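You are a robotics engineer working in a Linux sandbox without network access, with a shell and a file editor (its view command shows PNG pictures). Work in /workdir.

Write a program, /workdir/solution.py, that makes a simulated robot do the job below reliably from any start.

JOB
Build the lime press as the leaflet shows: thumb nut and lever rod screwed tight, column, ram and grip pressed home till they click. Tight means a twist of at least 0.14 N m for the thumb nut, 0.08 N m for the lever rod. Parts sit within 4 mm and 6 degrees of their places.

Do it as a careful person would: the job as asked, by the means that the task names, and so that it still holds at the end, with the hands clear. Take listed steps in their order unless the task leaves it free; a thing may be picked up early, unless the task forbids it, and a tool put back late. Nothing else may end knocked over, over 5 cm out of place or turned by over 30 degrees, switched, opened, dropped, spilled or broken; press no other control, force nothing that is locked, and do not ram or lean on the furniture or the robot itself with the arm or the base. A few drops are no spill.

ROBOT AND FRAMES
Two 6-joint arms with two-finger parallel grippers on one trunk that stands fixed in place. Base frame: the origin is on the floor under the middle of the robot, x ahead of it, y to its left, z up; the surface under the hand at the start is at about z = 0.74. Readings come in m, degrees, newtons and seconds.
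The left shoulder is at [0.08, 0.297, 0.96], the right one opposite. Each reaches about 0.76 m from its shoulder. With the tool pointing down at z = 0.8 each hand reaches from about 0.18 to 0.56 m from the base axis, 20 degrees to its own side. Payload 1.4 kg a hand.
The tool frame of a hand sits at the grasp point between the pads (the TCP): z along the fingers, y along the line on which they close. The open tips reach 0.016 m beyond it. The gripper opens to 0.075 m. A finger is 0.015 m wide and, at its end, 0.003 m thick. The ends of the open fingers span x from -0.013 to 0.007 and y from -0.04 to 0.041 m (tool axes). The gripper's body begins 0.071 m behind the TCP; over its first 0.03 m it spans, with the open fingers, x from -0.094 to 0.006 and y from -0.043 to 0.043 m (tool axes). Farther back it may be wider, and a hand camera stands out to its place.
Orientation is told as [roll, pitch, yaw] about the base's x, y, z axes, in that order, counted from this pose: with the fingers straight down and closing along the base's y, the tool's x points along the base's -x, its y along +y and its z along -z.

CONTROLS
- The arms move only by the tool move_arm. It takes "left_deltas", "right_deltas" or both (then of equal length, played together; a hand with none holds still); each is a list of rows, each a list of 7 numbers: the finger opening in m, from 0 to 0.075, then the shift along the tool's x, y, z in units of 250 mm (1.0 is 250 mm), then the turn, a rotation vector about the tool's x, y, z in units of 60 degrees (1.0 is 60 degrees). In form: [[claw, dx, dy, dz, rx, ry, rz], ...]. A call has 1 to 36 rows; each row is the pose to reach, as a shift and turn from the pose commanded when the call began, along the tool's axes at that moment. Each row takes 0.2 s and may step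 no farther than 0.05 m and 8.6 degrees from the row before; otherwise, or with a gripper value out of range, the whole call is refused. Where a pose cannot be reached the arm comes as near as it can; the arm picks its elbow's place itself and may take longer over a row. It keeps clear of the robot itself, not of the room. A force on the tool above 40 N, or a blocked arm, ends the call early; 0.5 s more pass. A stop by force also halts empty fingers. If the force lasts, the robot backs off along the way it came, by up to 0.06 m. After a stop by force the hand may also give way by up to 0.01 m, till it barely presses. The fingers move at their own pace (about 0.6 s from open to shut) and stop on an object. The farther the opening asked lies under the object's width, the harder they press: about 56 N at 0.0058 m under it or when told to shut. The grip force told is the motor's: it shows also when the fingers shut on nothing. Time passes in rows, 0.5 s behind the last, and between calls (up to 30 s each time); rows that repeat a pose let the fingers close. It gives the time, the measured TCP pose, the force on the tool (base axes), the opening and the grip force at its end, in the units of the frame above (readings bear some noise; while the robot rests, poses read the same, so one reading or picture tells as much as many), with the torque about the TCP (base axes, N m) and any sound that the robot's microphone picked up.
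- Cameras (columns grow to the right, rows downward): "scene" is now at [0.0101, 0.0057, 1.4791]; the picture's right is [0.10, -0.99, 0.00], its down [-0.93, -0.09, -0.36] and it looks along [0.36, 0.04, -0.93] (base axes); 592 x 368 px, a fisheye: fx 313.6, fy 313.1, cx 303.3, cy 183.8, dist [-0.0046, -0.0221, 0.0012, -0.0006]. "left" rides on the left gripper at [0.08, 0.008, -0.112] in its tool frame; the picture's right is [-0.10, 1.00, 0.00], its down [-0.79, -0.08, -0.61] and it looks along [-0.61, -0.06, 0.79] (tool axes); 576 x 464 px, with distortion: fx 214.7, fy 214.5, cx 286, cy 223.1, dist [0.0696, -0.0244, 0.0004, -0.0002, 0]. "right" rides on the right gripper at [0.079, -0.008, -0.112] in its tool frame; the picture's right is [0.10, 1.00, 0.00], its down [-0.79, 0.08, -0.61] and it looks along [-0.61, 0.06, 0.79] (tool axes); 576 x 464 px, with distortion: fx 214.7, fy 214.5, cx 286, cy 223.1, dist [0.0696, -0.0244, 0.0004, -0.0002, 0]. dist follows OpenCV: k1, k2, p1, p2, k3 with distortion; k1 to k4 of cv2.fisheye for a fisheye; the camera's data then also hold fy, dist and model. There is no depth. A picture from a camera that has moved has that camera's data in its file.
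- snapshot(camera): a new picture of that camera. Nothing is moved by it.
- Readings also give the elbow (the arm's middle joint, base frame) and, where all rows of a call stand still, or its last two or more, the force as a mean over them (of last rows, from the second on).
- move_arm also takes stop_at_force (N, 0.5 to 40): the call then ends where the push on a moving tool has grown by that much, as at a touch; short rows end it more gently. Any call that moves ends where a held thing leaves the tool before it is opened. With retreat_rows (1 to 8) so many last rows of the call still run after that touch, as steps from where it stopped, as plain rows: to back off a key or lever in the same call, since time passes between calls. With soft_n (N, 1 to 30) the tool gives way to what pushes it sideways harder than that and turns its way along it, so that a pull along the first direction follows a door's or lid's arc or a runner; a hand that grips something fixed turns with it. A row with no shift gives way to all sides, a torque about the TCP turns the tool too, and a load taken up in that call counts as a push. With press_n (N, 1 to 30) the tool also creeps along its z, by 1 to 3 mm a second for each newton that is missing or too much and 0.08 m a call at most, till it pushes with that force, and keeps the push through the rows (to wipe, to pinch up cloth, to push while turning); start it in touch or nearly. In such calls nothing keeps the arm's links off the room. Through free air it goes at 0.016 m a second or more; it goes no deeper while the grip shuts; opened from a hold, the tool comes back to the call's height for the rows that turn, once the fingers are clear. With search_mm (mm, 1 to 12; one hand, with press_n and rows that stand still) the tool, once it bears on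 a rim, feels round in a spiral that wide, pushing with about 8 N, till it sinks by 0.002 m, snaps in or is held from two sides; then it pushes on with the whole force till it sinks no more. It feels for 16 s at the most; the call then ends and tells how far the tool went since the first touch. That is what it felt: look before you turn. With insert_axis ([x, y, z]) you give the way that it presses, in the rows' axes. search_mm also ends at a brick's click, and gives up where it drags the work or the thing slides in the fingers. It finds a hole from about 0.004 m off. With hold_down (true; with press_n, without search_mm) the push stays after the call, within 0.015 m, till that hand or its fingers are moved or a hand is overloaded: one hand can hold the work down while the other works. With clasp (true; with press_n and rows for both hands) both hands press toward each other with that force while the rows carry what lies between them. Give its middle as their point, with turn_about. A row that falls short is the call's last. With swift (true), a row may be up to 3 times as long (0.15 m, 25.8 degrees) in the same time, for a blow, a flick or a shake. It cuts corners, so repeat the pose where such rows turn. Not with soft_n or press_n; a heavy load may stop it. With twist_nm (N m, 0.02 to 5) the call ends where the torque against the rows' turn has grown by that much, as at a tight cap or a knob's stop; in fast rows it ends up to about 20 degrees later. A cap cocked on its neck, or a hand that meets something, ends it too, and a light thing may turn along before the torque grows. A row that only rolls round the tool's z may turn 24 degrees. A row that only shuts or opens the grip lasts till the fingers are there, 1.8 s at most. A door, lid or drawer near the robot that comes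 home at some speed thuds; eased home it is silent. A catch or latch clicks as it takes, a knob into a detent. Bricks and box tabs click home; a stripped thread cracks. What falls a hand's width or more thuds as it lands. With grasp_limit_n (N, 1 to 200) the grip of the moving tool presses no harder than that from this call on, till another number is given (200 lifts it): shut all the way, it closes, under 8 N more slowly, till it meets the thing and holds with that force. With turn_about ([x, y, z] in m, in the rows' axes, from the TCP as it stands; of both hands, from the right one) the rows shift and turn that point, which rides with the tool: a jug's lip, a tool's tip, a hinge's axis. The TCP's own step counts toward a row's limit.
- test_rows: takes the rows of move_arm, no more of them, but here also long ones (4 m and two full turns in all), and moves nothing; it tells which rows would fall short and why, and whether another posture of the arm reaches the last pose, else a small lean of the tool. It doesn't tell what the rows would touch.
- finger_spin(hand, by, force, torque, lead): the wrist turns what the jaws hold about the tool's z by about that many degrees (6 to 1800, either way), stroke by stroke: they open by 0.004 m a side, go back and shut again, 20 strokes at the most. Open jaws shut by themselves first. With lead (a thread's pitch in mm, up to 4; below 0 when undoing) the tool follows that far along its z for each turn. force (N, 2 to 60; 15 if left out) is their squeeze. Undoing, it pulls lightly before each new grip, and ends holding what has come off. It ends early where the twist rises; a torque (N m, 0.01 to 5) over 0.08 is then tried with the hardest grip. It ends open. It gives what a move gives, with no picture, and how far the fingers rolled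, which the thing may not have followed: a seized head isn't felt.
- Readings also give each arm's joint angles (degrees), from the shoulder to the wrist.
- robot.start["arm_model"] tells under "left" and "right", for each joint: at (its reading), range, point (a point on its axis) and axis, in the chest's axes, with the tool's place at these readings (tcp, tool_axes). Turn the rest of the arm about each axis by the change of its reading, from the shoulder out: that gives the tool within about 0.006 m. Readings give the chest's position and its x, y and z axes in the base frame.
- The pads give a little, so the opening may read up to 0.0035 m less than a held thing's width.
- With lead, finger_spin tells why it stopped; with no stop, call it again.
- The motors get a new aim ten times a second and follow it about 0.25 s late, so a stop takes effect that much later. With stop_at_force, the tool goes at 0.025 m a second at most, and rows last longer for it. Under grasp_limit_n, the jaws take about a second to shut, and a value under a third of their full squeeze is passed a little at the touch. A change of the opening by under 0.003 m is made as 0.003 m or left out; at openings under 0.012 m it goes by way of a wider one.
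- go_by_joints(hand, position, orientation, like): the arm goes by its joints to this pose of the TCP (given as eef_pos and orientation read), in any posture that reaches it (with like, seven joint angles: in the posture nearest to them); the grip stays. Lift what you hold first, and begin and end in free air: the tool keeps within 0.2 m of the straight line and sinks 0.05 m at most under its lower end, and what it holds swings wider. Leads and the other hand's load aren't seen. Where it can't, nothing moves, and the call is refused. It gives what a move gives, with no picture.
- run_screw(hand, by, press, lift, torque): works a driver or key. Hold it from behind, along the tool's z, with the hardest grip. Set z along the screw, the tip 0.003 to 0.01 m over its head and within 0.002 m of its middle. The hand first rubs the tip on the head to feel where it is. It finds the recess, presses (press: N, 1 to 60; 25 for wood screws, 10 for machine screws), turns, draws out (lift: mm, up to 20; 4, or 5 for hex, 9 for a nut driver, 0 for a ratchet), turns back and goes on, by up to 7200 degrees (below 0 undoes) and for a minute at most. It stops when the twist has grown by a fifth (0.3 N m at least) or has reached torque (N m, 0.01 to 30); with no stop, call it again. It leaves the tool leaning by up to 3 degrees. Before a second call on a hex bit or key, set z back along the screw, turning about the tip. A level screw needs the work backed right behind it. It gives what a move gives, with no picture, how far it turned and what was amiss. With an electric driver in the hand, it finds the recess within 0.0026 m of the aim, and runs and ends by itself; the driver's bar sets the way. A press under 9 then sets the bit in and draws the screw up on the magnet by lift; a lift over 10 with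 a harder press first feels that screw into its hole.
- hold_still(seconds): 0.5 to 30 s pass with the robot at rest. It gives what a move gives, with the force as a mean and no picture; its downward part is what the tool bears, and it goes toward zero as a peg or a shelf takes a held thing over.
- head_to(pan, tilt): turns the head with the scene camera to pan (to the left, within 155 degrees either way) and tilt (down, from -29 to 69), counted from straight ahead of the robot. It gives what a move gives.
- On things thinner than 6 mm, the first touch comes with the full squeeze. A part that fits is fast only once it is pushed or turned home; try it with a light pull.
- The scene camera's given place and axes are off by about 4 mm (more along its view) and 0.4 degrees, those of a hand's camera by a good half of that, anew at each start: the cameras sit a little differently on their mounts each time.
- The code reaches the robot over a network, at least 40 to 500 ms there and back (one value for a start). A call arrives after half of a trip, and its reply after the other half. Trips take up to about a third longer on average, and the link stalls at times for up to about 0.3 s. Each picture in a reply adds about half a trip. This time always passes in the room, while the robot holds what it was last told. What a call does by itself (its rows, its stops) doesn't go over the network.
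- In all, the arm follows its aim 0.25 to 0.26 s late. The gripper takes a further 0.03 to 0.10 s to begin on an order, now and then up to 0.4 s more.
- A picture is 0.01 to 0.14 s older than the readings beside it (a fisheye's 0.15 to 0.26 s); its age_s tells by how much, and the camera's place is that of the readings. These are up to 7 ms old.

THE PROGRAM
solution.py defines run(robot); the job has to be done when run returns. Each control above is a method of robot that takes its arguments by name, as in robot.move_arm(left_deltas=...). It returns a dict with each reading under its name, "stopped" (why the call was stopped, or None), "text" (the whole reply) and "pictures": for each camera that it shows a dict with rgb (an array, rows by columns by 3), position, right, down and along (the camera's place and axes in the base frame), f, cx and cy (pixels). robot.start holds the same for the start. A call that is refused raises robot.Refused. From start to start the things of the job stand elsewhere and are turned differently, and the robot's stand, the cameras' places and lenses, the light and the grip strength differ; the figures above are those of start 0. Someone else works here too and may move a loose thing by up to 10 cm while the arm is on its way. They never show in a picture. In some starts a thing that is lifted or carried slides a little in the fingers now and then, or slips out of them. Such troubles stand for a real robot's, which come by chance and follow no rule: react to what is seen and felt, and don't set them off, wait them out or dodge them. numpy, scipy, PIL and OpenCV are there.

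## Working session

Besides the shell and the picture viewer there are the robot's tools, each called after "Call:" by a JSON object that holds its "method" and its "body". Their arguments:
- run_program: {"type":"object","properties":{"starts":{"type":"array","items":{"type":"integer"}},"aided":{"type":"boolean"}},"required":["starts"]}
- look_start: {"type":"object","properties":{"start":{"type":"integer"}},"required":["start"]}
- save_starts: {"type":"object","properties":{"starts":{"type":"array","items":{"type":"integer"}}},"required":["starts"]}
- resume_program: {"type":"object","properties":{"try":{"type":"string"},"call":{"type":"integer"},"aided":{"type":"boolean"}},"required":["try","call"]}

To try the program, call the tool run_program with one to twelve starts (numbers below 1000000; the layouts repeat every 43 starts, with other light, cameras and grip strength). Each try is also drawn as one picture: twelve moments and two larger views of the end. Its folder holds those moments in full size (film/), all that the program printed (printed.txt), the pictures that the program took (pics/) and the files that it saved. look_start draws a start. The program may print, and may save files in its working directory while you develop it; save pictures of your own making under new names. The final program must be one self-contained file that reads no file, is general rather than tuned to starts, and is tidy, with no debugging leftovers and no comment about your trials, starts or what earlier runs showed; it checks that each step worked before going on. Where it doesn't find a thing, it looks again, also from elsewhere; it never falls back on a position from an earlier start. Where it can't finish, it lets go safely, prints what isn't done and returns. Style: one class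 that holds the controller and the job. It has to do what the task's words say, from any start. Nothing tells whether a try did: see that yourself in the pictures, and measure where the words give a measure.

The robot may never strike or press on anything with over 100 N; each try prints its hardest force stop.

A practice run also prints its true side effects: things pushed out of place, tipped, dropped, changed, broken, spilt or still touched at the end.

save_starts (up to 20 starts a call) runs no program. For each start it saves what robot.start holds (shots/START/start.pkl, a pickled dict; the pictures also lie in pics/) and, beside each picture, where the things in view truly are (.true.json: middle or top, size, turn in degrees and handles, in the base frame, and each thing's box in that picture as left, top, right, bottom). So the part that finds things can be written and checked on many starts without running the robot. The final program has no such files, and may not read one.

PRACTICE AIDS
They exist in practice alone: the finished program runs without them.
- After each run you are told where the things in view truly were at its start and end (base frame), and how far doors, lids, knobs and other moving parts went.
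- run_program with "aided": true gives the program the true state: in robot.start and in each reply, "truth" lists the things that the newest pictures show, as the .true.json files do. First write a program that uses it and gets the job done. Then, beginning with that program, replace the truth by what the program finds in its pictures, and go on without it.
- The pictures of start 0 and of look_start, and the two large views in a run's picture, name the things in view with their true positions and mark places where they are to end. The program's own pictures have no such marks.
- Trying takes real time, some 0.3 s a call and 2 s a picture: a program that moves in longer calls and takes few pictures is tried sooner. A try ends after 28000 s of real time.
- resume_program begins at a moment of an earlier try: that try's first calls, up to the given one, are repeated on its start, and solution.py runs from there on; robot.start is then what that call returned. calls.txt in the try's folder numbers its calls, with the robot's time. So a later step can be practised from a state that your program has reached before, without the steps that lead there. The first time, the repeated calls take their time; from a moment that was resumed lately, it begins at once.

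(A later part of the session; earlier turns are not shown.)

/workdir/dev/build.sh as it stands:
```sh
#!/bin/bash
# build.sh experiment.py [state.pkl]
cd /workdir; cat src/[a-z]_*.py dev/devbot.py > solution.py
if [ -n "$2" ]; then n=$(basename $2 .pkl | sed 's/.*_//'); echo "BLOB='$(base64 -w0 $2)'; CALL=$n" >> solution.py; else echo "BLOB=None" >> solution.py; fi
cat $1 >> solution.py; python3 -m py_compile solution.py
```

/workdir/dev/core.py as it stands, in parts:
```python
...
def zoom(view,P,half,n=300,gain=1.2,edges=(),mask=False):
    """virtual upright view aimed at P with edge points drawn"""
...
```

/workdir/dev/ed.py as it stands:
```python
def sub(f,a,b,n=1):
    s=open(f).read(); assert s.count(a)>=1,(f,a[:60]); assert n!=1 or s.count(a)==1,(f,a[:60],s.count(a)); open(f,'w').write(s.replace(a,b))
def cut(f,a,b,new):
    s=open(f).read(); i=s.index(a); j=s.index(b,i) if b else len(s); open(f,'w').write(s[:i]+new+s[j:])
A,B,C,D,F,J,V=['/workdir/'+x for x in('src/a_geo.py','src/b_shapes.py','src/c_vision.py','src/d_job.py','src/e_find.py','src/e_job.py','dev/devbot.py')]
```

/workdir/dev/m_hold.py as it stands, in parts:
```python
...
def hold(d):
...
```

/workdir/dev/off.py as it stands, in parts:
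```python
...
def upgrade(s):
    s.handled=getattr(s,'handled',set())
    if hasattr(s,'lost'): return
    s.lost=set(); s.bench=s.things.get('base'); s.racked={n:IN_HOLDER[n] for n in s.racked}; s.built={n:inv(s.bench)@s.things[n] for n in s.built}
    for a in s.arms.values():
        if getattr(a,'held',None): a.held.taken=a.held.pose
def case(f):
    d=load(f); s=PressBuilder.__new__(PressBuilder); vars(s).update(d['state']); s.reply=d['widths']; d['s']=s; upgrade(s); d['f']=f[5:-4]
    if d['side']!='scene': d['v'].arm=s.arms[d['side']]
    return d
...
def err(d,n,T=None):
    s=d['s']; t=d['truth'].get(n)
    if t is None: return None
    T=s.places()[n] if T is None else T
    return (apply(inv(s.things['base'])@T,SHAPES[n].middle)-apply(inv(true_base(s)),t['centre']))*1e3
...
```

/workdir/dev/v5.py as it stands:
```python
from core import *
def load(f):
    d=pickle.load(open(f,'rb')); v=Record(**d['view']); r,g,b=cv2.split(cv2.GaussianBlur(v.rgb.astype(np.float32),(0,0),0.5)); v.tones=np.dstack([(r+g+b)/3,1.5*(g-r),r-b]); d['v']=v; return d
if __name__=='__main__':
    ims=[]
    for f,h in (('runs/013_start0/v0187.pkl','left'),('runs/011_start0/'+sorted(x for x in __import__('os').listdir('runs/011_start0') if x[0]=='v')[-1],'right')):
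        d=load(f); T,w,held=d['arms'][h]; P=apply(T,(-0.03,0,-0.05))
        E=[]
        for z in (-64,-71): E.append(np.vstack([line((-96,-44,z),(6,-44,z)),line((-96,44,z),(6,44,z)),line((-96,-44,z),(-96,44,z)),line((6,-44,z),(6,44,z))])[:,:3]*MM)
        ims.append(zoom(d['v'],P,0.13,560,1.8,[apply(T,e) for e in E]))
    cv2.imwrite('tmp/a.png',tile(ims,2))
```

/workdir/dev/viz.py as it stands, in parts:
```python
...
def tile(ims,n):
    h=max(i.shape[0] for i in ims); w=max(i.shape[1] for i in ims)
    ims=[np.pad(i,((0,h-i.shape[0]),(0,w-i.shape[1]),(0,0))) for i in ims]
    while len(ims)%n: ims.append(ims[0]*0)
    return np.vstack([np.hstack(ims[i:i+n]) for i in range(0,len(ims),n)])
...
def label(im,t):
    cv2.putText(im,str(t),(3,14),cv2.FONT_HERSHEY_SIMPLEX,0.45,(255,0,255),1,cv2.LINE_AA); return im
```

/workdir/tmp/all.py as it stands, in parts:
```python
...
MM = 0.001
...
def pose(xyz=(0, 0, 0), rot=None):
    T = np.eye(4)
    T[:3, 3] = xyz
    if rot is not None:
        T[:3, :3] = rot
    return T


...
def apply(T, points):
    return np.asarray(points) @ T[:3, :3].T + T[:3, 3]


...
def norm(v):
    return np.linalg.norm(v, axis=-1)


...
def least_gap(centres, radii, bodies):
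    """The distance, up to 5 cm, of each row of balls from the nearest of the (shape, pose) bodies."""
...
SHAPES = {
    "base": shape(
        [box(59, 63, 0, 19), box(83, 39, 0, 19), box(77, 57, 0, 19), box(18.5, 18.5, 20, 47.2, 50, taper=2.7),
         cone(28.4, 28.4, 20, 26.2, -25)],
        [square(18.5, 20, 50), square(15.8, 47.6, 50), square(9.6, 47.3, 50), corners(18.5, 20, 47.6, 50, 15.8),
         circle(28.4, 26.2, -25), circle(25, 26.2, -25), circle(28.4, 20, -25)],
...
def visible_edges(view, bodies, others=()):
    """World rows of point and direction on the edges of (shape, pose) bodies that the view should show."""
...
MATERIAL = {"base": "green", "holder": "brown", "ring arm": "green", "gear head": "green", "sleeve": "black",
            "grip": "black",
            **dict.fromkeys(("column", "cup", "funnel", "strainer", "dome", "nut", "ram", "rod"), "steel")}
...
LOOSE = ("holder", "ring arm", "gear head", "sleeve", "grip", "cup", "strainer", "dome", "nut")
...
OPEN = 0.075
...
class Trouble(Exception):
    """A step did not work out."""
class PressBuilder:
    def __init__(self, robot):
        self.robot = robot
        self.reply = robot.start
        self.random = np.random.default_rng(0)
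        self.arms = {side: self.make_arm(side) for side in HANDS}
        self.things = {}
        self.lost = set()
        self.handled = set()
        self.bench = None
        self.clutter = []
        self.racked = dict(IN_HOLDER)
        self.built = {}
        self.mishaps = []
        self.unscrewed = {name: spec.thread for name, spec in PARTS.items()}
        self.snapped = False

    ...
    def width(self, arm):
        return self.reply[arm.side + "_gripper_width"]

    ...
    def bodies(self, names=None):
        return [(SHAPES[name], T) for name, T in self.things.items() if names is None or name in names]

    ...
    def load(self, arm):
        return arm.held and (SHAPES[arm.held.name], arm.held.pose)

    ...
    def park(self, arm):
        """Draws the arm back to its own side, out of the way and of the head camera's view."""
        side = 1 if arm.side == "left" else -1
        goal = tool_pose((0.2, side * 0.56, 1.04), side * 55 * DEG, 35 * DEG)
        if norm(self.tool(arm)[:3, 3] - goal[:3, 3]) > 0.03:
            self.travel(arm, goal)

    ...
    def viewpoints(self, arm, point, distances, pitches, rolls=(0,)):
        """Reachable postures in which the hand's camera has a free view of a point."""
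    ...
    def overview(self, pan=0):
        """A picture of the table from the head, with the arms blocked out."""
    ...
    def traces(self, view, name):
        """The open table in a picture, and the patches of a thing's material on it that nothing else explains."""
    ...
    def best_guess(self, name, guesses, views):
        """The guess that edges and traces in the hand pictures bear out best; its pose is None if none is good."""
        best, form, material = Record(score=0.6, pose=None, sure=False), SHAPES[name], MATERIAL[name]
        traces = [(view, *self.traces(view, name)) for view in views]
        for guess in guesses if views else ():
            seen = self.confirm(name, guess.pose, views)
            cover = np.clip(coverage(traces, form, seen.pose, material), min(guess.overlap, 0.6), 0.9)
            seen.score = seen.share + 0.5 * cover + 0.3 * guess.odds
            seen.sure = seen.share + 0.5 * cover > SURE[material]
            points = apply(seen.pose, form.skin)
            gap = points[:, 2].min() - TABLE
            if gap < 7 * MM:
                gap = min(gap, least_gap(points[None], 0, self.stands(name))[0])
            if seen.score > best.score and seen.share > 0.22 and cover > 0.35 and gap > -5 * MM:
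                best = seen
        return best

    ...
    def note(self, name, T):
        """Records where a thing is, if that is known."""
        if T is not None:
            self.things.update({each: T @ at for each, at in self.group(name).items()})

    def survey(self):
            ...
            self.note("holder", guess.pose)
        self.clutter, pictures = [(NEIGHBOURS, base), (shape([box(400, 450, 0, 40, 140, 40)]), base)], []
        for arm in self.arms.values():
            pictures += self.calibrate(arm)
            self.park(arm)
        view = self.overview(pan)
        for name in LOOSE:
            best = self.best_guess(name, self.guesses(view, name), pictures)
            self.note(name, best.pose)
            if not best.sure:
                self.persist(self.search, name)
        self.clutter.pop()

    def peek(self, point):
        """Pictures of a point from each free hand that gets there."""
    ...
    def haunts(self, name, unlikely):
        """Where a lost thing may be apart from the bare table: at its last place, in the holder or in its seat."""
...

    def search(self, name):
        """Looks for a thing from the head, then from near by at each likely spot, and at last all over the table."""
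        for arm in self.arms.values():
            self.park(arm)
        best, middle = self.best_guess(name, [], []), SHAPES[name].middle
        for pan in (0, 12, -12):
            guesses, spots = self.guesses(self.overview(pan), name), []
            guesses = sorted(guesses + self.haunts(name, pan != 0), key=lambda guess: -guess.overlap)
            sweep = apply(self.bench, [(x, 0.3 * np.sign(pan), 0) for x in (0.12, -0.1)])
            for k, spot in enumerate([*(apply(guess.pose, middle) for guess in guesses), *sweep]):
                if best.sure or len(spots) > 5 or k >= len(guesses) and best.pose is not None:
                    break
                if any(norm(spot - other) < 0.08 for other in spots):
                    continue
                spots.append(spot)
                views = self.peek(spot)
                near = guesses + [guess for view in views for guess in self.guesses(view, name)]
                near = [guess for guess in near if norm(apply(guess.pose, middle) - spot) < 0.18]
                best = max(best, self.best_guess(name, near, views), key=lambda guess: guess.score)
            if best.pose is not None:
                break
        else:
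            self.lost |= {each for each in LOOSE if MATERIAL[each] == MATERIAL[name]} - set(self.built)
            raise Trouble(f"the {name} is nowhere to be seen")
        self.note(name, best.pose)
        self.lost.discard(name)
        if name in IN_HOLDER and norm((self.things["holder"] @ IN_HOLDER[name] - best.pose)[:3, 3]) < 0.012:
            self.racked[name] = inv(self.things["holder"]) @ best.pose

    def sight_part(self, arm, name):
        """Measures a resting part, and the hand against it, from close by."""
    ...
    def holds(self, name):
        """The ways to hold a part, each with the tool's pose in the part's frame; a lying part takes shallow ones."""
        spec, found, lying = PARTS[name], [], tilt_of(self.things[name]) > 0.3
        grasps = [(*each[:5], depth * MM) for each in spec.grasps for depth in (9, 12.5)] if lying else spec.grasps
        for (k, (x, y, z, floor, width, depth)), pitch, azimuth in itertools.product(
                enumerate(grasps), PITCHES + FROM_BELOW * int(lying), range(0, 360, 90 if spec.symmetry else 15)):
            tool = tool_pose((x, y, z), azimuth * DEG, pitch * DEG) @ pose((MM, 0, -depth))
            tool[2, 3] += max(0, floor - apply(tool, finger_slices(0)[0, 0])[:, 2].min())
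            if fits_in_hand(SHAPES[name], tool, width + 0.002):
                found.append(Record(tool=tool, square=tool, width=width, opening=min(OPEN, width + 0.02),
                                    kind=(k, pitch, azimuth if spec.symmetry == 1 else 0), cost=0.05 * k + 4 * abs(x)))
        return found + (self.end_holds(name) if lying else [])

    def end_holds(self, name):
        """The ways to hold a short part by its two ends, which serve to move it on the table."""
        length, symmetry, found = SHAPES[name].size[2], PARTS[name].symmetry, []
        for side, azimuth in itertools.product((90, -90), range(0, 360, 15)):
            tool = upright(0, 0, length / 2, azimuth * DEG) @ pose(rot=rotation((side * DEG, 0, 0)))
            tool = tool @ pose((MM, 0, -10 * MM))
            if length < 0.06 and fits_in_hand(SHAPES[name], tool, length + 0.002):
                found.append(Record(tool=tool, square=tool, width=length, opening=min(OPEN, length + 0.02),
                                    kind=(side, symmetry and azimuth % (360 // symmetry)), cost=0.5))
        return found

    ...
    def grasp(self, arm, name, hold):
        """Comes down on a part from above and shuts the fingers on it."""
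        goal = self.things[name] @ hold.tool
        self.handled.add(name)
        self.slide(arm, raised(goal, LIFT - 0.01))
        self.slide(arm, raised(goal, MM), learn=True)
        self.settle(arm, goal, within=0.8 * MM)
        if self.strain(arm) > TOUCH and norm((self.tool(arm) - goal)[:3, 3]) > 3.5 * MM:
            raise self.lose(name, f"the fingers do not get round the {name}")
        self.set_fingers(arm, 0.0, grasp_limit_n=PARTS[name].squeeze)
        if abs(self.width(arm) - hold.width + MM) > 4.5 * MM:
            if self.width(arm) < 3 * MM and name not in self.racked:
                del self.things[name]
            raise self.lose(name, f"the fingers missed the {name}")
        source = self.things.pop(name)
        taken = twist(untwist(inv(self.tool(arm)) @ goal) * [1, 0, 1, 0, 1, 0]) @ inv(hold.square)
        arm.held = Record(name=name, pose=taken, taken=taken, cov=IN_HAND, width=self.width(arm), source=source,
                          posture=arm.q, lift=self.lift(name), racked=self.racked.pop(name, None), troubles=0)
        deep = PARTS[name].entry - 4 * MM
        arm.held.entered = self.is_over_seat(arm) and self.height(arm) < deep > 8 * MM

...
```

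```bash
cd /workdir/dev; cat > e51.py <<'E'
from ed import *
cut(F,'    def search(self, name):','        self.note(name, best.pose)\n        self.lost.discard','''    def search(self, name):
        """Looks for a thing from the head, then from near by at each likely spot, and at last all over the table.

        A doubtful find ends the search, unless the last one for this thing was doubtful too.
        """
        for arm in self.arms.values():
            self.park(arm)
        best, middle, content = self.best_guess(name, [], []), SHAPES[name].middle, False
        for pan in (0, 12, -12):
            guesses, spots = self.guesses(self.overview(pan), name), []
            guesses = sorted(guesses + self.haunts(name, pan != 0), key=lambda guess: -guess.overlap)
            for spot in (apply(guess.pose, middle) for guess in guesses):
                if len(spots) < 6 and all(norm(spot - other) > 0.08 for other in spots):
                    spots.append(spot)
            sweep = apply(self.bench, [(x, 0.3 * np.sign(pan), 0) for x in (-0.15, 0.1)])
            for k, spot in enumerate([*spots, *sweep]):
                if best.sure or content and k >= len(spots):
                    break
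                views = self.peek(spot)
                near = guesses + [guess for view in views for guess in self.guesses(view, name)]
                near = [guess for guess in near if norm(apply(guess.pose, middle) - spot) < 0.2]
                best = max(best, self.best_guess(name, near, views), key=lambda guess: guess.score)
                content = best.sure or best.pose is not None and name not in self.doubtful
            if content:
                break
        if best.pose is None:
            self.lost |= {each for each in LOOSE if MATERIAL[each] == MATERIAL[name]} - set(self.built)
            raise Trouble(f"the {name} is nowhere to be seen")
        self.doubtful = self.doubtful - {name} if best.sure else self.doubtful | {name}
''')
sub(D,"        self.handled = set()\n","        self.doubtful = set()\n        self.handled = set()\n")
sub(J,'''                found.append(Record(tool=tool, square=tool, width=width, opening=min(OPEN, width + 0.02),
                                    kind=(k, pitch, azimuth if spec.symmetry == 1 else 0), cost=0.05 * k + 4 * abs(x)))''',
'''                found.append(Record(tool=tool, square=tool, width=width, slack=5.5 * MM, cost=0.05 * k + 4 * abs(x),
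                                    opening=min(OPEN, width + 0.02), kind=(k, pitch, azimuth * (spec.symmetry == 1))))''')
sub(J,'''                found.append(Record(tool=tool, square=tool, width=length, opening=min(OPEN, length + 0.02),
                                    kind=(side, symmetry and azimuth % (360 // symmetry)), cost=0.5))''',
'''                found.append(Record(tool=tool, square=tool, width=length, slack=3 * MM + 0.15 * length, cost=1.1,
                                    opening=min(OPEN, length + 0.02),
                                    kind=(side, symmetry and azimuth % (360 // symmetry))))''')
sub(J,"        if abs(self.width(arm) - hold.width + MM) > 4.5 * MM:","        if not -hold.slack < self.width(arm) - hold.width < 3.5 * MM:")
sub('/workdir/dev/off.py',"    s.handled=getattr(s,'handled',set())\n","    s.handled=getattr(s,'handled',set()); s.doubtful=getattr(s,'doubtful',set())\n")
E
python e51.py; cd ..; dev/final.sh; grep -v "swing\|== state" runs/039_start42/log.txt | sed -n '/exiled nut/,$p' | cut -c1-190 | head -50
```

```text
lines 2225 longest 119
once ['__init__', 'run']
never loaded ['__init__', '_', 'run']
fields never read set()
#### exiled nut [176.4 -345.4] (0, -30, 0)
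--- nut  right (0, 25, 0) score 4.7 stop None cpu 0.4 t 1359.1
   part 607 nut error [113.2 190.2 -0.3] -> [113.2 190.2 -0.3] P55/287 nu12/104
!!! trouble 607 the nut is not where it was
   search nut 607 [113.2 190.2 -0.3]
   found [30.8 266.0 -0.3] tilt 0 true tilt 0 nut~0.14 nut~0.23 nut~0.42 nut~0.29
--- nut  left (0, -12, 0) score 3.2 stop [273.1 183.1 0.0 0.0] cpu 0.9 t 1406.1
   part 620 nut error [30.8 266.0 -0.3] -> [30.8 266.0 -0.3] P0/0 nu60/17
!!! trouble 624 the fingers missed the nut
   search nut 626 [30.8 266.0 -0.3]
   found [6.6 254.3 -0.3] tilt 180 true tilt 0 nut~0.07 nut~0.39 nut~0.32 nut~0.42 nut~0.37 nut~0.41 nut~0.22 nut~0.34 nut~0.31 nut~0.37
   SKEW [0.1 0.8 0.0 6.0 0.0 -10.4]
--- nut  left (1, 150, 0) score -1.1 stop [273.1 191.5 105.0 90.0] cpu 70.5 t 1472.3
!!! trouble 635 no clear way for the left arm
   SKEW [0.1 0.8 0.0 6.0 0.0 -10.4]
--- nut  left (1, 150, 0) score -1.1 stop [273.1 191.5 105.0 90.0] cpu 69.3 t 1472.3
   part 638 nut error [6.6 254.3 -0.3] -> [5.0 256.2 -0.1] P0/0 nu31/73 P0/0 nu36/54
!!! trouble 641 the fingers missed the nut
   search nut 643 [5.0 256.2 -0.1]
!!! trouble 643 no clear way for the left arm
   search nut 643 [5.0 256.2 -0.1]
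   found [34.8 261.2 -0.3] tilt 180 true tilt 0 nut~0.00 nut~0.00 nut~0.38 nut~0.35 nut~0.38 nut~0.00 nut~0.43 nut~0.00 nut~0.47 nut~0.39
--- nut  right (0, 165, 0) score -1.2 stop [273.1 183.1 180.0 180.0] cpu 163.2 t 1567.1
   part 655 nut error [34.8 261.2 -0.3] -> [35.5 260.5 -0.4] P65/41 nu37/48 P65/41 nu38/48
!!! trouble 666 the fingers missed the nut
   search nut 668 [35.5 260.5 -0.4]old
!!! trouble 668 no clear way for the right arm
   search nut 669 [35.5 260.5 -0.4]old
   found [6.8 240.0 -0.3] tilt 180 true tilt 0 nut~0.31 nut~0.32 nut~0.30 nut~0.28 nut~0.28 nut~0.32 nut~0.31 nut~0.25 nut~0.34 nut~0.30
   SKEW [0.2 -0.8 0.0 -6.2 0.0 23.2]
--- nut  left (0, 165, 0) score -3.0 stop [273.1 183.1 180.0 180.0] cpu 132.7 t 1670.0
   part 683 nut error [6.8 240.0 -0.3] -> [7.8 238.2 -0.4] P0/0 nu31/78 P0/0 nu31/77
Trouble: the cup is not where it was
Trouble: the ring arm is not where it was
Trouble: the strainer is not where it was
Trouble: the dome is not where it was
Trouble: the gear head is not where it was
Trouble: the nut is not where it was
Trouble: the fingers missed the nut
Trouble: no clear way for the left arm
Trouble: the fingers missed the nut
Trouble: no clear way for the left arm
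Trouble: the fingers missed the nut
Trouble: no clear way for the right arm
Giving up, because the fingers missed the nut. Not fitted: nut, ram, rod, grip

END 1735.6 {'column': None, 'cup': '[-1.0 0.0 0.0] yaw -7 tilt 0', 'ring arm': '[0.0 0.0 -1.0] yaw 0 tilt 1', 'funnel': '[0.0 0.0 0.0] yaw 60 tilt 1', 'strainer': '[-1.0 0.0 -0.2] yaw 130 ti
```

```bash
cd /workdir; export OMP_NUM_THREADS=1 OPENBLAS_NUM_THREADS=1; ls runs/039_start42/v06[0-4]*.pkl | tr '\n' ' '; cat dev/v7.py; python dev/v7.py 039_start42:609:nut:200 039_start42:612:nut:120 039_start42:620:nut:200 039_start42:638:nut:200
```

```text
runs/039_start42/v0607.pkl runs/039_start42/v0610.pkl runs/039_start42/v0612.pkl runs/039_start42/v0616.pkl runs/039_start42/v0620.pkl runs/039_start42/v0629.pkl runs/039_start42/v0631.pkl runs/039_start42/v0634.pkl runs/039_start42/v0638.pkl runs/039_start42/v0646.pkl runs/039_start42/v0648.pkl from v5 import *
def show(run,n,name,half=0.05,size=380,gain=1.5,draw=True):
    d=load(f"runs/{run}/v{n:04d}.pkl"); v=d['v']
    T=d['things'].get(name)
    for h,(tool,w,held) in d['arms'].items():
        if held and held['name']==name: T=tool@held['pose']
    E=visible_edges(v,[(SHAPES[name],T)],[(SHAPES[k],P) for k,P in d['things'].items() if k!=name])
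    return label(zoom(v,apply(T,SHAPES[name].middle),half,size,gain,[E] if draw else []),f'{run} {n} {name}')
if __name__=='__main__':
    a=sys.argv[1:]; draw=a[0]!='-'; a=a[0 if draw else 1:]
    cv2.imwrite('tmp/a.png',tile([show(x.split(':')[0],int(x.split(':')[1]),x.split(':')[2].replace('_',' '),*map(float,x.split(':')[3:]),draw=draw) for x in a],4))Traceback (most recent call last):
  File "/workdir/dev/v7.py", line 11, in <module>
    cv2.imwrite('tmp/a.png',tile([show(x.split(':')[0],int(x.split(':')[1]),x.split(':')[2].replace('_',' '),*map(float,x.split(':')[3:]),draw=draw) for x in a],4))
                                  ~~~~^^^^^^^^^^^^^^^^^^^^^^^^^^^^^^^^^^^^^^^^^^^^^^^^^^^^^^^^^^^^^^^^^^^^^^^^^^^^^^^^^^^^^^^^^^^^^^^^^^^^^^^^^^^^^^
  File "/workdir/dev/v7.py", line 3, in show
    d=load(f"runs/{run}/v{n:04d}.pkl"); v=d['v']
  File "/workdir/dev/v5.py", line 3, in load
    d=pickle.load(open(f,'rb')); v=Record(**d['view']); r,g,b=cv2.split(cv2.GaussianBlur(v.rgb.astype(np.float32),(0,0),0.5)); v.tones=np.dstack([(r+g+b)/3,1.5*(g-r),r-b]); d['v']=v; return d
                  ~~~~^^^^^^^^
FileNotFoundError: [Errno 2] No such file or directory: 'runs/039_start42/v0609.pkl'
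```

```bash
cd /workdir; export OMP_NUM_THREADS=1 OPENBLAS_NUM_THREADS=1; cat > dev/v21.py <<'E'
from off import *
ims=[]
T=load('runs/039_start42/v0620.pkl')['things']['nut']
for n in (610,612,616,620):
    d=load(f'runs/039_start42/v{n:04d}.pkl'); v=d['v']
    ims.append(label(zoom(v,apply(T,SHAPES['nut'].middle),0.09,380,1.5,[visible_edges(v,[(SHAPES['nut'],T)],[])]),str(n)))
cv2.imwrite('tmp/a.png',tile(ims,4))
E
python dev/v21.py
```

```text
(no output)
```

View /workdir/tmp/a.png

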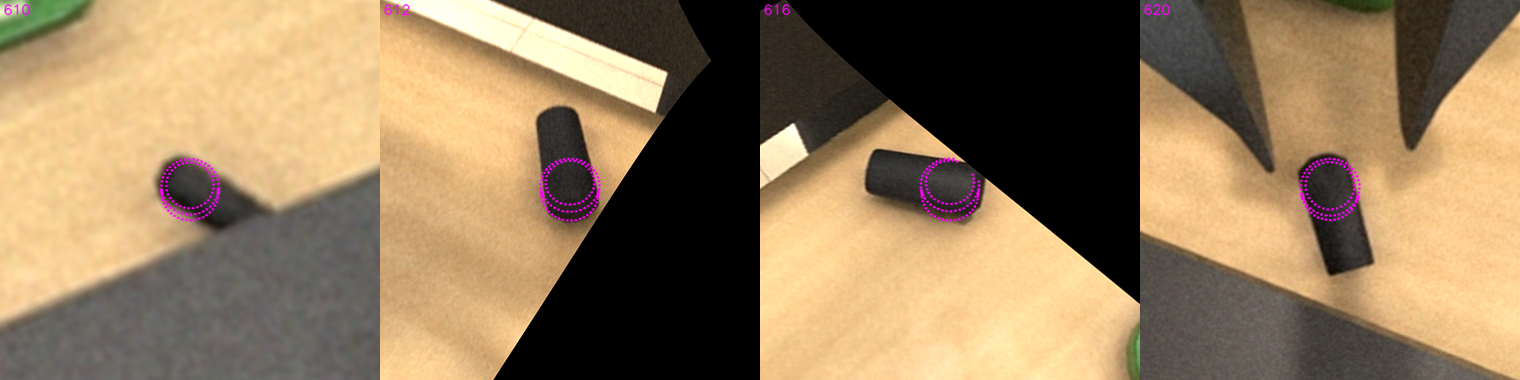

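```bash
cd /workdir; export OMP_NUM_THREADS=1 OPENBLAS_NUM_THREADS=1; grep -n "^survey" runs/039_start42/log.txt | cut -c1-400; cat > dev/r34.py <<'E'
from off import *
for n in (607,610,612,616,620,629):
    d=case(f'runs/039_start42/v{n:04d}.pkl'); s=d['s']; print(n,d['side'],err(d,'grip'),s.things['grip'][:3,3],s.lost,s.handled, d['truth'].get('grip',{}).get('centre'))
    sh,tr=s.traces(d['v'],'nut'); print('  patches',len(tr),[ (round(g.overlap,2),(g.pose[:3,3]*1e3).round()) for g in s.guesses(d['v'],'nut')[:4]])
E
python dev/r34.py; grep -n "def materials" -A22 src/c_vision.py; grep -n "def open_table" -A22 src/c_vision.py; grep -n "def coverage" -A22 src/c_vision.py; grep -n "def overlay" -A28 src/c_vision.py
```

```text
1:survey {'holder': '[-0.6 -1.1 0.0]old', 'ring arm': '[-0.0 0.7 -0.0]', 'gear head': '[0.4 1.4 -0.0]', 'sleeve': '[-1.3 3.6 -0.0]', 'grip': '[-1.4 -0.7 -0.4]', 'cup': '[1.1 0.1 -0.0]', 'strainer': '[-0.2 -1.4 0.8]', 'dome': '[-0.1 -2.4 0.0]', 'nut': '[0.2 -0.8 -0.3]'} True
607 right [-1.43 -0.72 -0.38] [ 0.17 -0.1   0.75] set() {'cup', 'ring arm', 'strainer', 'dome', 'funnel', 'column', 'gear head', 'sleeve'} [0.202, -0.089, 0.752]
  patches 3 [(np.float64(0.44), array([ 427., -212.,  740.]))]
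610 scene [-1.43 -0.72 -0.38] [ 0.17 -0.1   0.75] {'nut'} {'cup', 'ring arm', 'strainer', 'dome', 'funnel', 'column', 'gear head', 'sleeve'} [0.202, -0.089, 0.752]
  patches 0 []
612 left [-1.43 -0.72 -0.38] [ 0.17 -0.1   0.75] {'nut'} {'cup', 'ring arm', 'strainer', 'dome', 'funnel', 'column', 'gear head', 'sleeve'} [0.202, -0.089, 0.752]
  patches 7 [(np.float64(0.51), array([ 172., -357.,  740.])), (np.float64(0.43), array([ 651., -304.,  740.]))]
616 right [-1.43 -0.72 -0.38] [ 0.17 -0.1   0.75] {'nut'} {'cup', 'ring arm', 'strainer', 'dome', 'funnel', 'column', 'gear head', 'sleeve'} [0.202, -0.089, 0.752]
  patches 6 [(np.float64(0.46), array([146., -98., 740.])), (np.float64(0.42), array([ 251., -372.,  740.])), (np.float64(0.38), array([207., -88., 740.])), (np.float64(0.34), array([ 280., -374.,  740.]))]
620 left [-1.43 -0.72 -0.38] [ 0.17 -0.1   0.75] set() {'cup', 'ring arm', 'strainer', 'dome', 'funnel', 'column', 'gear head', 'sleeve'} [0.202, -0.089, 0.752]
  patches 9 [(np.float64(0.82), array([285., 103., 740.])), (np.float64(0.29), array([300., -24., 740.]))]
629 scene [ 2.57 -3.72 -0.38] [ 0.17 -0.1   0.75] {'nut'} {'cup', 'nut', 'ring arm', 'strainer', 'dome', 'funnel', 'column', 'gear head', 'sleeve'} [0.198, -0.086, 0.752]
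  patches 0 []
215:def materials(view, base):
216-    """Masks of what each pixel shows, judged by its tone against the table's wood."""
217-    tone = np.log(cv2.GaussianBlur(view.rgb.astype(np.float32), (0, 0), 0.6) + 4)
218-    points = bench_grid(base, 0.01).reshape(-1, 3)
219-    u, v = pixels_of(view, points[is_free(view, apply(inv(view.pose), points))]).round().astype(int).T
220-    red, green, blue = np.moveaxis(tone - np.median(tone[v, u], 0), -1, 0)
221-    light, painted = (red + green + blue) / 3, 2 * green - red - blue > 0.25
222-    apart = cv2.dilate(painted.astype(np.uint8), np.ones((3, 3))) == 0
223-    return {"green": painted, "brown": (green - red < -0.08) & (light < -0.2), "black": (light < -0.7) & apart,
224-            "steel": ((blue - red > 0.14) | (light < -0.7)) & apart}
225-
226-
227-def shown_depth(T, material):
228-    """How far down from their tops solids show their material: the sides of upright steel mirror the table."""
229-    return 0.005 if material == "steel" and abs(T[2, 2]) > 0.99 else np.inf
230-
231-
232-def silhouette(view, form, T, material=None):
233-    """What a shape covers in the picture, or what of it shows this material."""
234-    mask = np.zeros_like(view.free)
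235-    for points in (apply(T, hull) for hull in form.hulls):
236-        points[:, 2] = np.maximum(points[:, 2], points[:, 2].max() - shown_depth(T, material))
237-        points = apply(inv(view.pose), points)
270:def open_table(view, base, bodies):
271-    """The pixels that show the bare table or something unknown on it."""
272-    grid, mask = bench_grid(base, 0.02), np.zeros_like(view.free)
273-    border = np.vstack([grid[0], grid[:, -1], grid[-1, ::-1], grid[::-1, 0]])
274-    cv2.fillPoly(mask, [pixels_of(view, border).round().astype(np.int32)], 1)
275-    for form, T in bodies:
276-        mask[cv2.dilate(silhouette(view, form, T), np.ones((5, 5))) > 0] = 0
277-    return mask & view.free
278-
279-
280-def patches(mask, least=14):
281-    """The larger connected patches of a mask, with small gaps and all holes filled."""
282-    mask = binary_fill_holes(cv2.morphologyEx(mask.astype(np.uint8), cv2.MORPH_CLOSE, np.ones((3, 3))))
283-    count, labels, stats, _ = cv2.connectedComponentsWithStats(
284-        cv2.morphologyEx(mask.astype(np.uint8), cv2.MORPH_OPEN, np.ones((2, 2))))
285-    return [labels == k for k in range(1, count) if stats[k, cv2.CC_STAT_AREA] >= least]
286-
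287-
288-def overlay(view, patch, shown, form, rest, material):
289-    """Slides a shape in a resting pose over a patch; gives the best overlap and the pose at it."""
290-    middle = np.argwhere(patch).mean(0)[::-1]
291-    height = max(apply(rest, form.middle)[2], apply(rest, form.skin)[:, 2].max() - shown_depth(rest, material))
292-    mask = silhouette(view, form, shifted(rest, plane_point(view, middle, height) * (1, 1, 0)), material)
305:def coverage(traces, form, T, material):
306-    """How well a shape overlaps the patches that it touches, over several (view, open table, patches)."""
307-    common = union = 0
308-    for view, shown, found in traces:
309-        whole = silhouette(view, form, T, material)
310-        seen = (whole & shown) > 0
311-        touched = [patch for patch in found if patch[seen].any()]
312-        both = sum(patch[seen].sum() for patch in touched)
313-        expected = 0.85 * max(seen.sum(), 0.3 * (whole & view.free).sum())
314-        common += both
315-        union += sum(patch.sum() for patch in touched) + max(expected - both, 0)
316-    return common / max(union, 1)
288:def overlay(view, patch, shown, form, rest, material):
289-    """Slides a shape in a resting pose over a patch; gives the best overlap and the pose at it."""
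290-    middle = np.argwhere(patch).mean(0)[::-1]
291-    height = max(apply(rest, form.middle)[2], apply(rest, form.skin)[:, 2].max() - shown_depth(rest, material))
292-    mask = silhouette(view, form, shifted(rest, plane_point(view, middle, height) * (1, 1, 0)), material)
293-    if not mask.any():
294-        return -1, rest
295-    u, v, w, h = cv2.boundingRect(mask)
296-    reach = max(w, h) // 2
297-    windows = (np.pad(image, reach)[v:v + h + 2 * reach, u:u + w + 2 * reach] for image in (patch, shown))
298-    common, seen = (cv2.matchTemplate(window.astype(np.float32), mask[v:v + h, u:u + w].astype(np.float32),
299-                                      cv2.TM_CCORR) for window in windows)
300-    scores = common / (patch.sum() + np.maximum(0.85 * np.maximum(seen, 0.3 * mask.sum()) - common, 0))
301-    best = np.argwhere(scores > scores.max() - 0.01).mean(0)[::-1] - reach
302-    return scores.max(), shifted(rest, plane_point(view, middle + best, height) * (1, 1, 0))
303-
304-
305-def coverage(traces, form, T, material):
306-    """How well a shape overlaps the patches that it touches, over several (view, open table, patches)."""
307-    common = union = 0
308-    for view, shown, found in traces:
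309-        whole = silhouette(view, form, T, material)
310-        seen = (whole & shown) > 0
311-        touched = [patch for patch in found if patch[seen].any()]
312-        both = sum(patch[seen].sum() for patch in touched)
313-        expected = 0.85 * max(seen.sum(), 0.3 * (whole & view.free).sum())
314-        common += both
315-        union += sum(patch.sum() for patch in touched) + max(expected - both, 0)
316-    return common / max(union, 1)
```

```bash
cd /workdir/dev; cat > e52.py <<'E'
from ed import *
cut(F,'    def search(self, name):','        if best.pose is None:\n            self.lost |=','''    def leads(self, name, guesses, visited):
        """The spots that guesses point to, the likeliest first, unless they or enough others were visited."""
        spots = [apply(guess.pose, SHAPES[name].middle) for guess in sorted(guesses, key=lambda guess: -guess.overlap)]
        return [spot for spot in spots if len(visited) < 6 and all(norm(spot - other) > 0.08 for other in visited)]

    def search(self, name):
        """Looks for a thing from the head, then from near by at each likely spot, and at last all over the table.

        A doubtful find ends the search, unless the last one for this thing was doubtful too.
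        """
        for arm in self.arms.values():
            self.park(arm)
        best, middle, content = self.best_guess(name, [], []), SHAPES[name].middle, False
        for pan in (0, 12, -12):
            guesses, hints, visited = self.guesses(self.overview(pan), name) + self.haunts(name, pan != 0), [], []
            sweep = list(apply(self.bench, [(x, 0.3 * np.sign(pan), 0) for x in (0.1, -0.15)]))
            while not best.sure:
                leads = self.leads(name, guesses + hints, visited)
                if not leads and (content or not sweep):
                    break
                visited.append(leads[0] if leads else sweep.pop())
                views = self.peek(visited[-1])
                fresh = [guess for view in views for guess in self.guesses(view, name)]
                hints += fresh
                near = [guess for guess in guesses + fresh if norm(apply(guess.pose, middle) - visited[-1]) < 0.2]
                best = max(best, self.best_guess(name, near, views), key=lambda guess: guess.score)
                content = best.sure or best.pose is not None and name not in self.doubtful
            if content:
                break
''')
sub(F,'''            if seen.score > best.score and seen.share > 0.22 and cover > 0.35 and gap > -5 * MM:
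''','''            if not seen.sure:
                others = self.bodies(set(LOOSE) - {name, "holder", *self.built, *self.lost})
                gap = min(gap, least_gap(apply(seen.pose, form.middle)[None, None], 5 * MM, others)[0])
            if seen.score > best.score and seen.share > 0.22 and cover > 0.35 and gap > -5 * MM:
''')
E
python e52.py; cd ..; dev/final.sh; grep -n "def least_gap" -A14 src/*.py; export OMP_NUM_THREADS=1 OPENBLAS_NUM_THREADS=1; cat > dev/r34.py <<'E'
from off import *
ds=[case(f'runs/039_start42/v{n:04d}.pkl') for n in (612,616)]; s=ds[1]['s']; views=[d['v'] for d in ds]
G=[g for v in views for g in s.guesses(v,'nut')]
for g in G:
    b=s.best_guess('nut',[g],views); print((g.pose[:3,3]*1e3).round(), b.pose is not None and ((b.pose[:3,3]*1e3).round(), round(b.score,2), b.sure))
for y in (-.3,0,.3):
    for a in s.arms.values(): print(s.bench[:2,3],y,a.side,len(s.viewpoints(a,apply(s.bench,(-.15,y,0)),(0.24,0.3,0.38),(-15,0,15,30,45,60))))
E
python dev/r34.py
```

```text
lines 2232 longest 119
once ['run', '__init__']
never loaded ['run', '__init__', '_']
fields never read set()
src/b_shapes.py:87:def least_gap(centres, radii, bodies):
src/b_shapes.py-88-    """The distance, up to 5 cm, of each row of balls from the nearest of the (shape, pose) bodies."""
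src/b_shapes.py-89-    gaps = np.full(centres.shape[:2], 0.05)
src/b_shapes.py-90-    radii = np.broadcast_to(radii, gaps.shape)
src/b_shapes.py-91-    for form, T in bodies:
src/b_shapes.py-92-        local = apply(inv(T), centres)
src/b_shapes.py-93-        near = norm(np.maximum(np.abs(local - form.middle) - form.size / 2, 0)) - radii < 0.05
src/b_shapes.py-94-        if near.any():
src/b_shapes.py-95-            gaps[near] = np.minimum(gaps[near], distance(form.solids, local[near]) - radii[near])
src/b_shapes.py-96-    return gaps.min(1)
src/b_shapes.py-97-
src/b_shapes.py-98-
src/b_shapes.py-99-def hidden(solids, points, eye, grow=-0.25 * MM):
src/b_shapes.py-100-    """Which points have a solid between them and the eye."""
src/b_shapes.py-101-    ray = eye - points + 1e-12
[ 172. -357.  740.] False
[ 651. -304.  740.] False
[146. -98. 740.] False
[ 251. -372.  740.] False
[207. -88. 740.] False
[ 280. -374.  740.] False
[146. -71. 740.] False
[ 0.39 -0.01] -0.3 left 0
[ 0.39 -0.01] -0.3 right 58
[ 0.39 -0.01] 0 left 28
[ 0.39 -0.01] 0 right 49
[ 0.39 -0.01] 0.3 left 39
[ 0.39 -0.01] 0.3 right 8
```

```bash
cd /workdir; cp -r src bak/src_040; dev/build.sh dev/x17.py
```

```text
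(no output)
```

Call:
{"method": "run_program", "body": {"starts": [42,39,81,83], "aided": true}}

```text
start 42: the program ran to its end; ended at 2522 s after 1267 calls; force stops 0; side effects: none; picture: runs/040_start42/film.png
truly, at the start (base frame, m): juice cup middle [0.532, 0.041, 0.767], turned -169.0 degrees; ring arm middle [0.51, 0.241, 0.757], turned -174.0 degrees; funnel middle [0.483, -0.281, 0.784], turned -80.0 degrees; strainer cone middle [0.226, 0.329, 0.752], turned -79.0 degrees; pressing dome middle [0.278, -0.274, 0.76], turned -135.0 degrees; spacer sleeve middle [0.482, 0.377, 0.759], turned 143.0 degrees; gear head middle [0.353, 0.247, 0.756], turned 44.0 degrees; square column middle [0.471, -0.216, 0.853], turned -80.0 degrees; thumb nut middle [0.293, -0.158, 0.749], turned -157.0 degrees; ram middle [0.492, -0.334, 0.797], turned -80.0 degrees; lever rod middle [0.498, -0.374, 0.803], turned -80.0 degrees; lever grip middle [0.202, -0.089, 0.752], turned -144.0 degrees; parts holder middle [0.484, -0.287, 0.767], turned -80.0 degrees; press base middle [0.395, -0.02, 0.764], turned -90.0 degrees
truly, at the end (base frame, m): juice cup middle [0.369, -0.02, 0.787], turned -110.0 degrees; ring arm middle [0.399, -0.02, 0.856], turned -90.0 degrees; strainer cone middle [0.37, -0.02, 0.867], turned 85.0 degrees; pressing dome middle [0.371, -0.019, 0.878], turned 2.0 degrees; gear head middle [0.409, -0.03, 0.927], turned -90.0 degrees; thumb nut middle [0.445, -0.02, 0.953], turned 140.0 degrees; ram middle [0.37, -0.019, 0.929], turned 45.0 degrees; lever rod middle [0.404, -0.046, 0.972], turned 15.0 degrees; lever grip middle [0.403, -0.047, 1.007], turned 91.0 degrees; crank middle [0.449, 0.568, 0.762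], turned -82.0 degrees; bearing block middle [0.45, 0.675, 0.752], turned -84.0 degrees; bearing block middle [0.45, 0.73, 0.752], turned -96.0 degrees; steel comb middle [0.549, 0.553, 0.781], turned -90.0 degrees
Trouble: the right arm fell short: stopped in row 1 (right hand): the held thing left the tool; the commanded pose is now the measured one
The press is built.

start 39: the program ran to its end; ended at 2320 s after 1103 calls; force stops 0; side effects: none; picture: runs/040_start39/film.png
truly, at the start (base frame, m): juice cup middle [0.51, 0.269, 0.767], turned -160.0 degrees; ring arm middle [0.502, 0.367, 0.757], turned 95.0 degrees; funnel middle [0.469, -0.127, 0.784], turned -107.0 degrees; strainer cone middle [0.245, 0.194, 0.752], turned 175.0 degrees; pressing dome middle [0.338, -0.025, 0.76], turned -98.0 degrees; spacer sleeve middle [0.388, 0.459, 0.759], turned -69.0 degrees; gear head middle [0.504, 0.5, 0.756], turned 48.0 degrees; square column middle [0.489, -0.064, 0.853], turned -107.0 degrees; thumb nut middle [0.186, -0.081, 0.749], turned 125.0 degrees; ram middle [0.453, -0.179, 0.797], turned -107.0 degrees; lever rod middle [0.442, -0.217, 0.803], turned -107.0 degrees; lever grip middle [0.549, 0.114, 0.752], turned -168.0 degrees; press base middle [0.395, 0.13, 0.764], turned -90.0 degrees; parts holder middle [0.468, -0.133, 0.767], turned -107.0 degrees; crank middle [0.449, 0.718, 0.762], turned -82.0 degrees; leaflet middle [0.703, 0.231, 0.873], turned -89.0 degrees
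truly, at the end (base frame, m): juice cup middle [0.369, 0.13, 0.787], turned 46.0 degrees; ring arm middle [0.399, 0.13, 0.856], turned -90.0 degrees; funnel middle [0.371, 0.13, 0.841], turned -180.0 degrees; strainer cone middle [0.37, 0.131, 0.867], turned 2.0 degrees; pressing dome middle [0.371, 0.131, 0.878], turned 73.0 degrees; gear head middle [0.409, 0.119, 0.927], turned -90.0 degrees; square column middle [0.445, 0.13, 0.859], turned -90.0 degrees; thumb nut middle [0.445, 0.13, 0.953], turned -129.0 degrees; ram middle [0.37, 0.131, 0.929], turned -165.0 degrees; lever rod middle [0.404, 0.103, 0.972], turned -75.0 degrees; lever grip middle [0.403, 0.102, 1.007], turned -143.0 degrees; crank middle [0.449, 0.718, 0.762], turned -82.0 degrees
The press is built.

start 81: the program ran to its end; ended at 2453 s after 1074 calls; force stops 0; side effects: none; picture: runs/040_start81/film.png
truly, at the start (base frame, m): juice cup middle [0.292, 0.129, 0.767], turned -24.0 degrees; ring arm middle [0.428, 0.389, 0.757], turned -107.0 degrees; funnel middle [0.515, -0.195, 0.784], turned -90.0 degrees; strainer cone middle [0.273, 0.366, 0.752], turned -54.0 degrees; pressing dome middle [0.31, -0.185, 0.76], turned 29.0 degrees; spacer sleeve middle [0.424, 0.205, 0.759], turned 158.0 degrees; gear head middle [0.577, 0.243, 0.756], turned 4.0 degrees; square column middle [0.516, -0.129, 0.853], turned -90.0 degrees; thumb nut middle [0.403, 0.259, 0.749], turned -100.0 degrees; ram middle [0.515, -0.249, 0.797], turned -90.0 degrees; lever rod middle [0.515, -0.289, 0.803], turned -90.0 degrees; lever grip middle [0.349, -0.089, 0.752], turned 128.0 degrees; press base middle [0.445, 0.08, 0.764], turned -90.0 degrees; parts holder middle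 [0.515, -0.201, 0.767], turned -90.0 degrees
truly, at the end (base frame, m): juice cup middle [0.419, 0.081, 0.787], turned 61.0 degrees; ring arm middle [0.449, 0.08, 0.856], turned -90.0 degrees; funnel middle [0.421, 0.079, 0.841], turned -150.0 degrees; strainer cone middle [0.421, 0.079, 0.867], turned 2.0 degrees; pressing dome middle [0.421, 0.08, 0.878], turned 16.0 degrees; spacer sleeve middle [0.495, 0.08, 0.893], turned -90.0 degrees; gear head middle [0.459, 0.069, 0.927], turned -90.0 degrees; square column middle [0.495, 0.08, 0.859], turned -90.0 degrees; thumb nut middle [0.495, 0.08, 0.953], turned 79.0 degrees; ram middle [0.42, 0.08, 0.929], turned -14.0 degrees; lever rod middle [0.454, 0.054, 0.973], turned -89.0 degrees; lever grip middle [0.453, 0.054, 1.007], turned -155.0 degrees; crank middle [0.499, 0.668, 0.762], turned -82.0 degrees
Trouble: the left arm fell short: stopped in row 6 (left hand): the held thing left the tool; the commanded pose is now the measured one
Trouble: the right arm fell short: stopped in row 7 (right hand): the held thing left the tool; the commanded pose is now the measured one
Trouble: the fingers do not get round the sleeve
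Trouble: the left arm fell short: stopped in row 7 (left hand): the held thing left the tool; the commanded pose is now the measured one
The press is built.

start 83: the program ran to its end; ended at 3014 s after 1172 calls; force stops 0; side effects: none; picture: runs/040_start83/film.png
truly, at the start (base frame, m): juice cup middle [0.29, 0.068, 0.767], turned -42.0 degrees; ring arm middle [0.462, 0.224, 0.757], turned -135.0 degrees; funnel middle [0.509, -0.233, 0.784], turned -92.0 degrees; strainer cone middle [0.269, 0.17, 0.752], turned -123.0 degrees; pressing dome middle [0.362, -0.275, 0.76], turned -123.0 degrees; spacer sleeve middle [0.575, -0.086, 0.759], turned -171.0 degrees; gear head middle [0.328, 0.285, 0.756], turned -32.0 degrees; square column middle [0.512, -0.167, 0.853], turned -92.0 degrees; thumb nut middle [0.246, -0.044, 0.749], turned 15.0 degrees; ram middle [0.507, -0.287, 0.797], turned -92.0 degrees; lever rod middle [0.506, -0.327, 0.803], turned -92.0 degrees; lever grip middle [0.303, -0.043, 0.752], turned -62.0 degrees; press base middle [0.445, 0.03, 0.764], turned -90.0 degrees; parts holder middle [0.509, -0.239, 0.767], turned -92.0 degrees
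truly, at the end (base frame, m): juice cup middle [0.42, 0.031, 0.787], turned 131.0 degrees; ring arm middle [0.449, 0.03, 0.856], turned -90.0 degrees; funnel middle [0.421, 0.03, 0.841], turned -15.0 degrees; strainer cone middle [0.421, 0.03, 0.867], turned -16.0 degrees; pressing dome middle [0.421, 0.03, 0.878], turned -147.0 degrees; gear head middle [0.459, 0.019, 0.927], turned -90.0 degrees; thumb nut middle [0.495, 0.03, 0.953], turned -109.0 degrees; ram middle [0.42, 0.03, 0.929], turned -11.0 degrees; lever rod middle [0.454, 0.003, 0.972], turned -60.0 degrees; lever grip middle [0.453, 0.002, 1.006], turned 64.0 degrees; crank middle [0.499, 0.618, 0.762], turned -82.0 degrees; bearing block middle [0.5, 0.725, 0.752], turned -84.0 degrees
Trouble: the left arm fell short: stopped in row 12 (left hand): the held thing left the tool; the commanded pose is now the measured one
Trouble: the ram does not slide down
The press is built.
```

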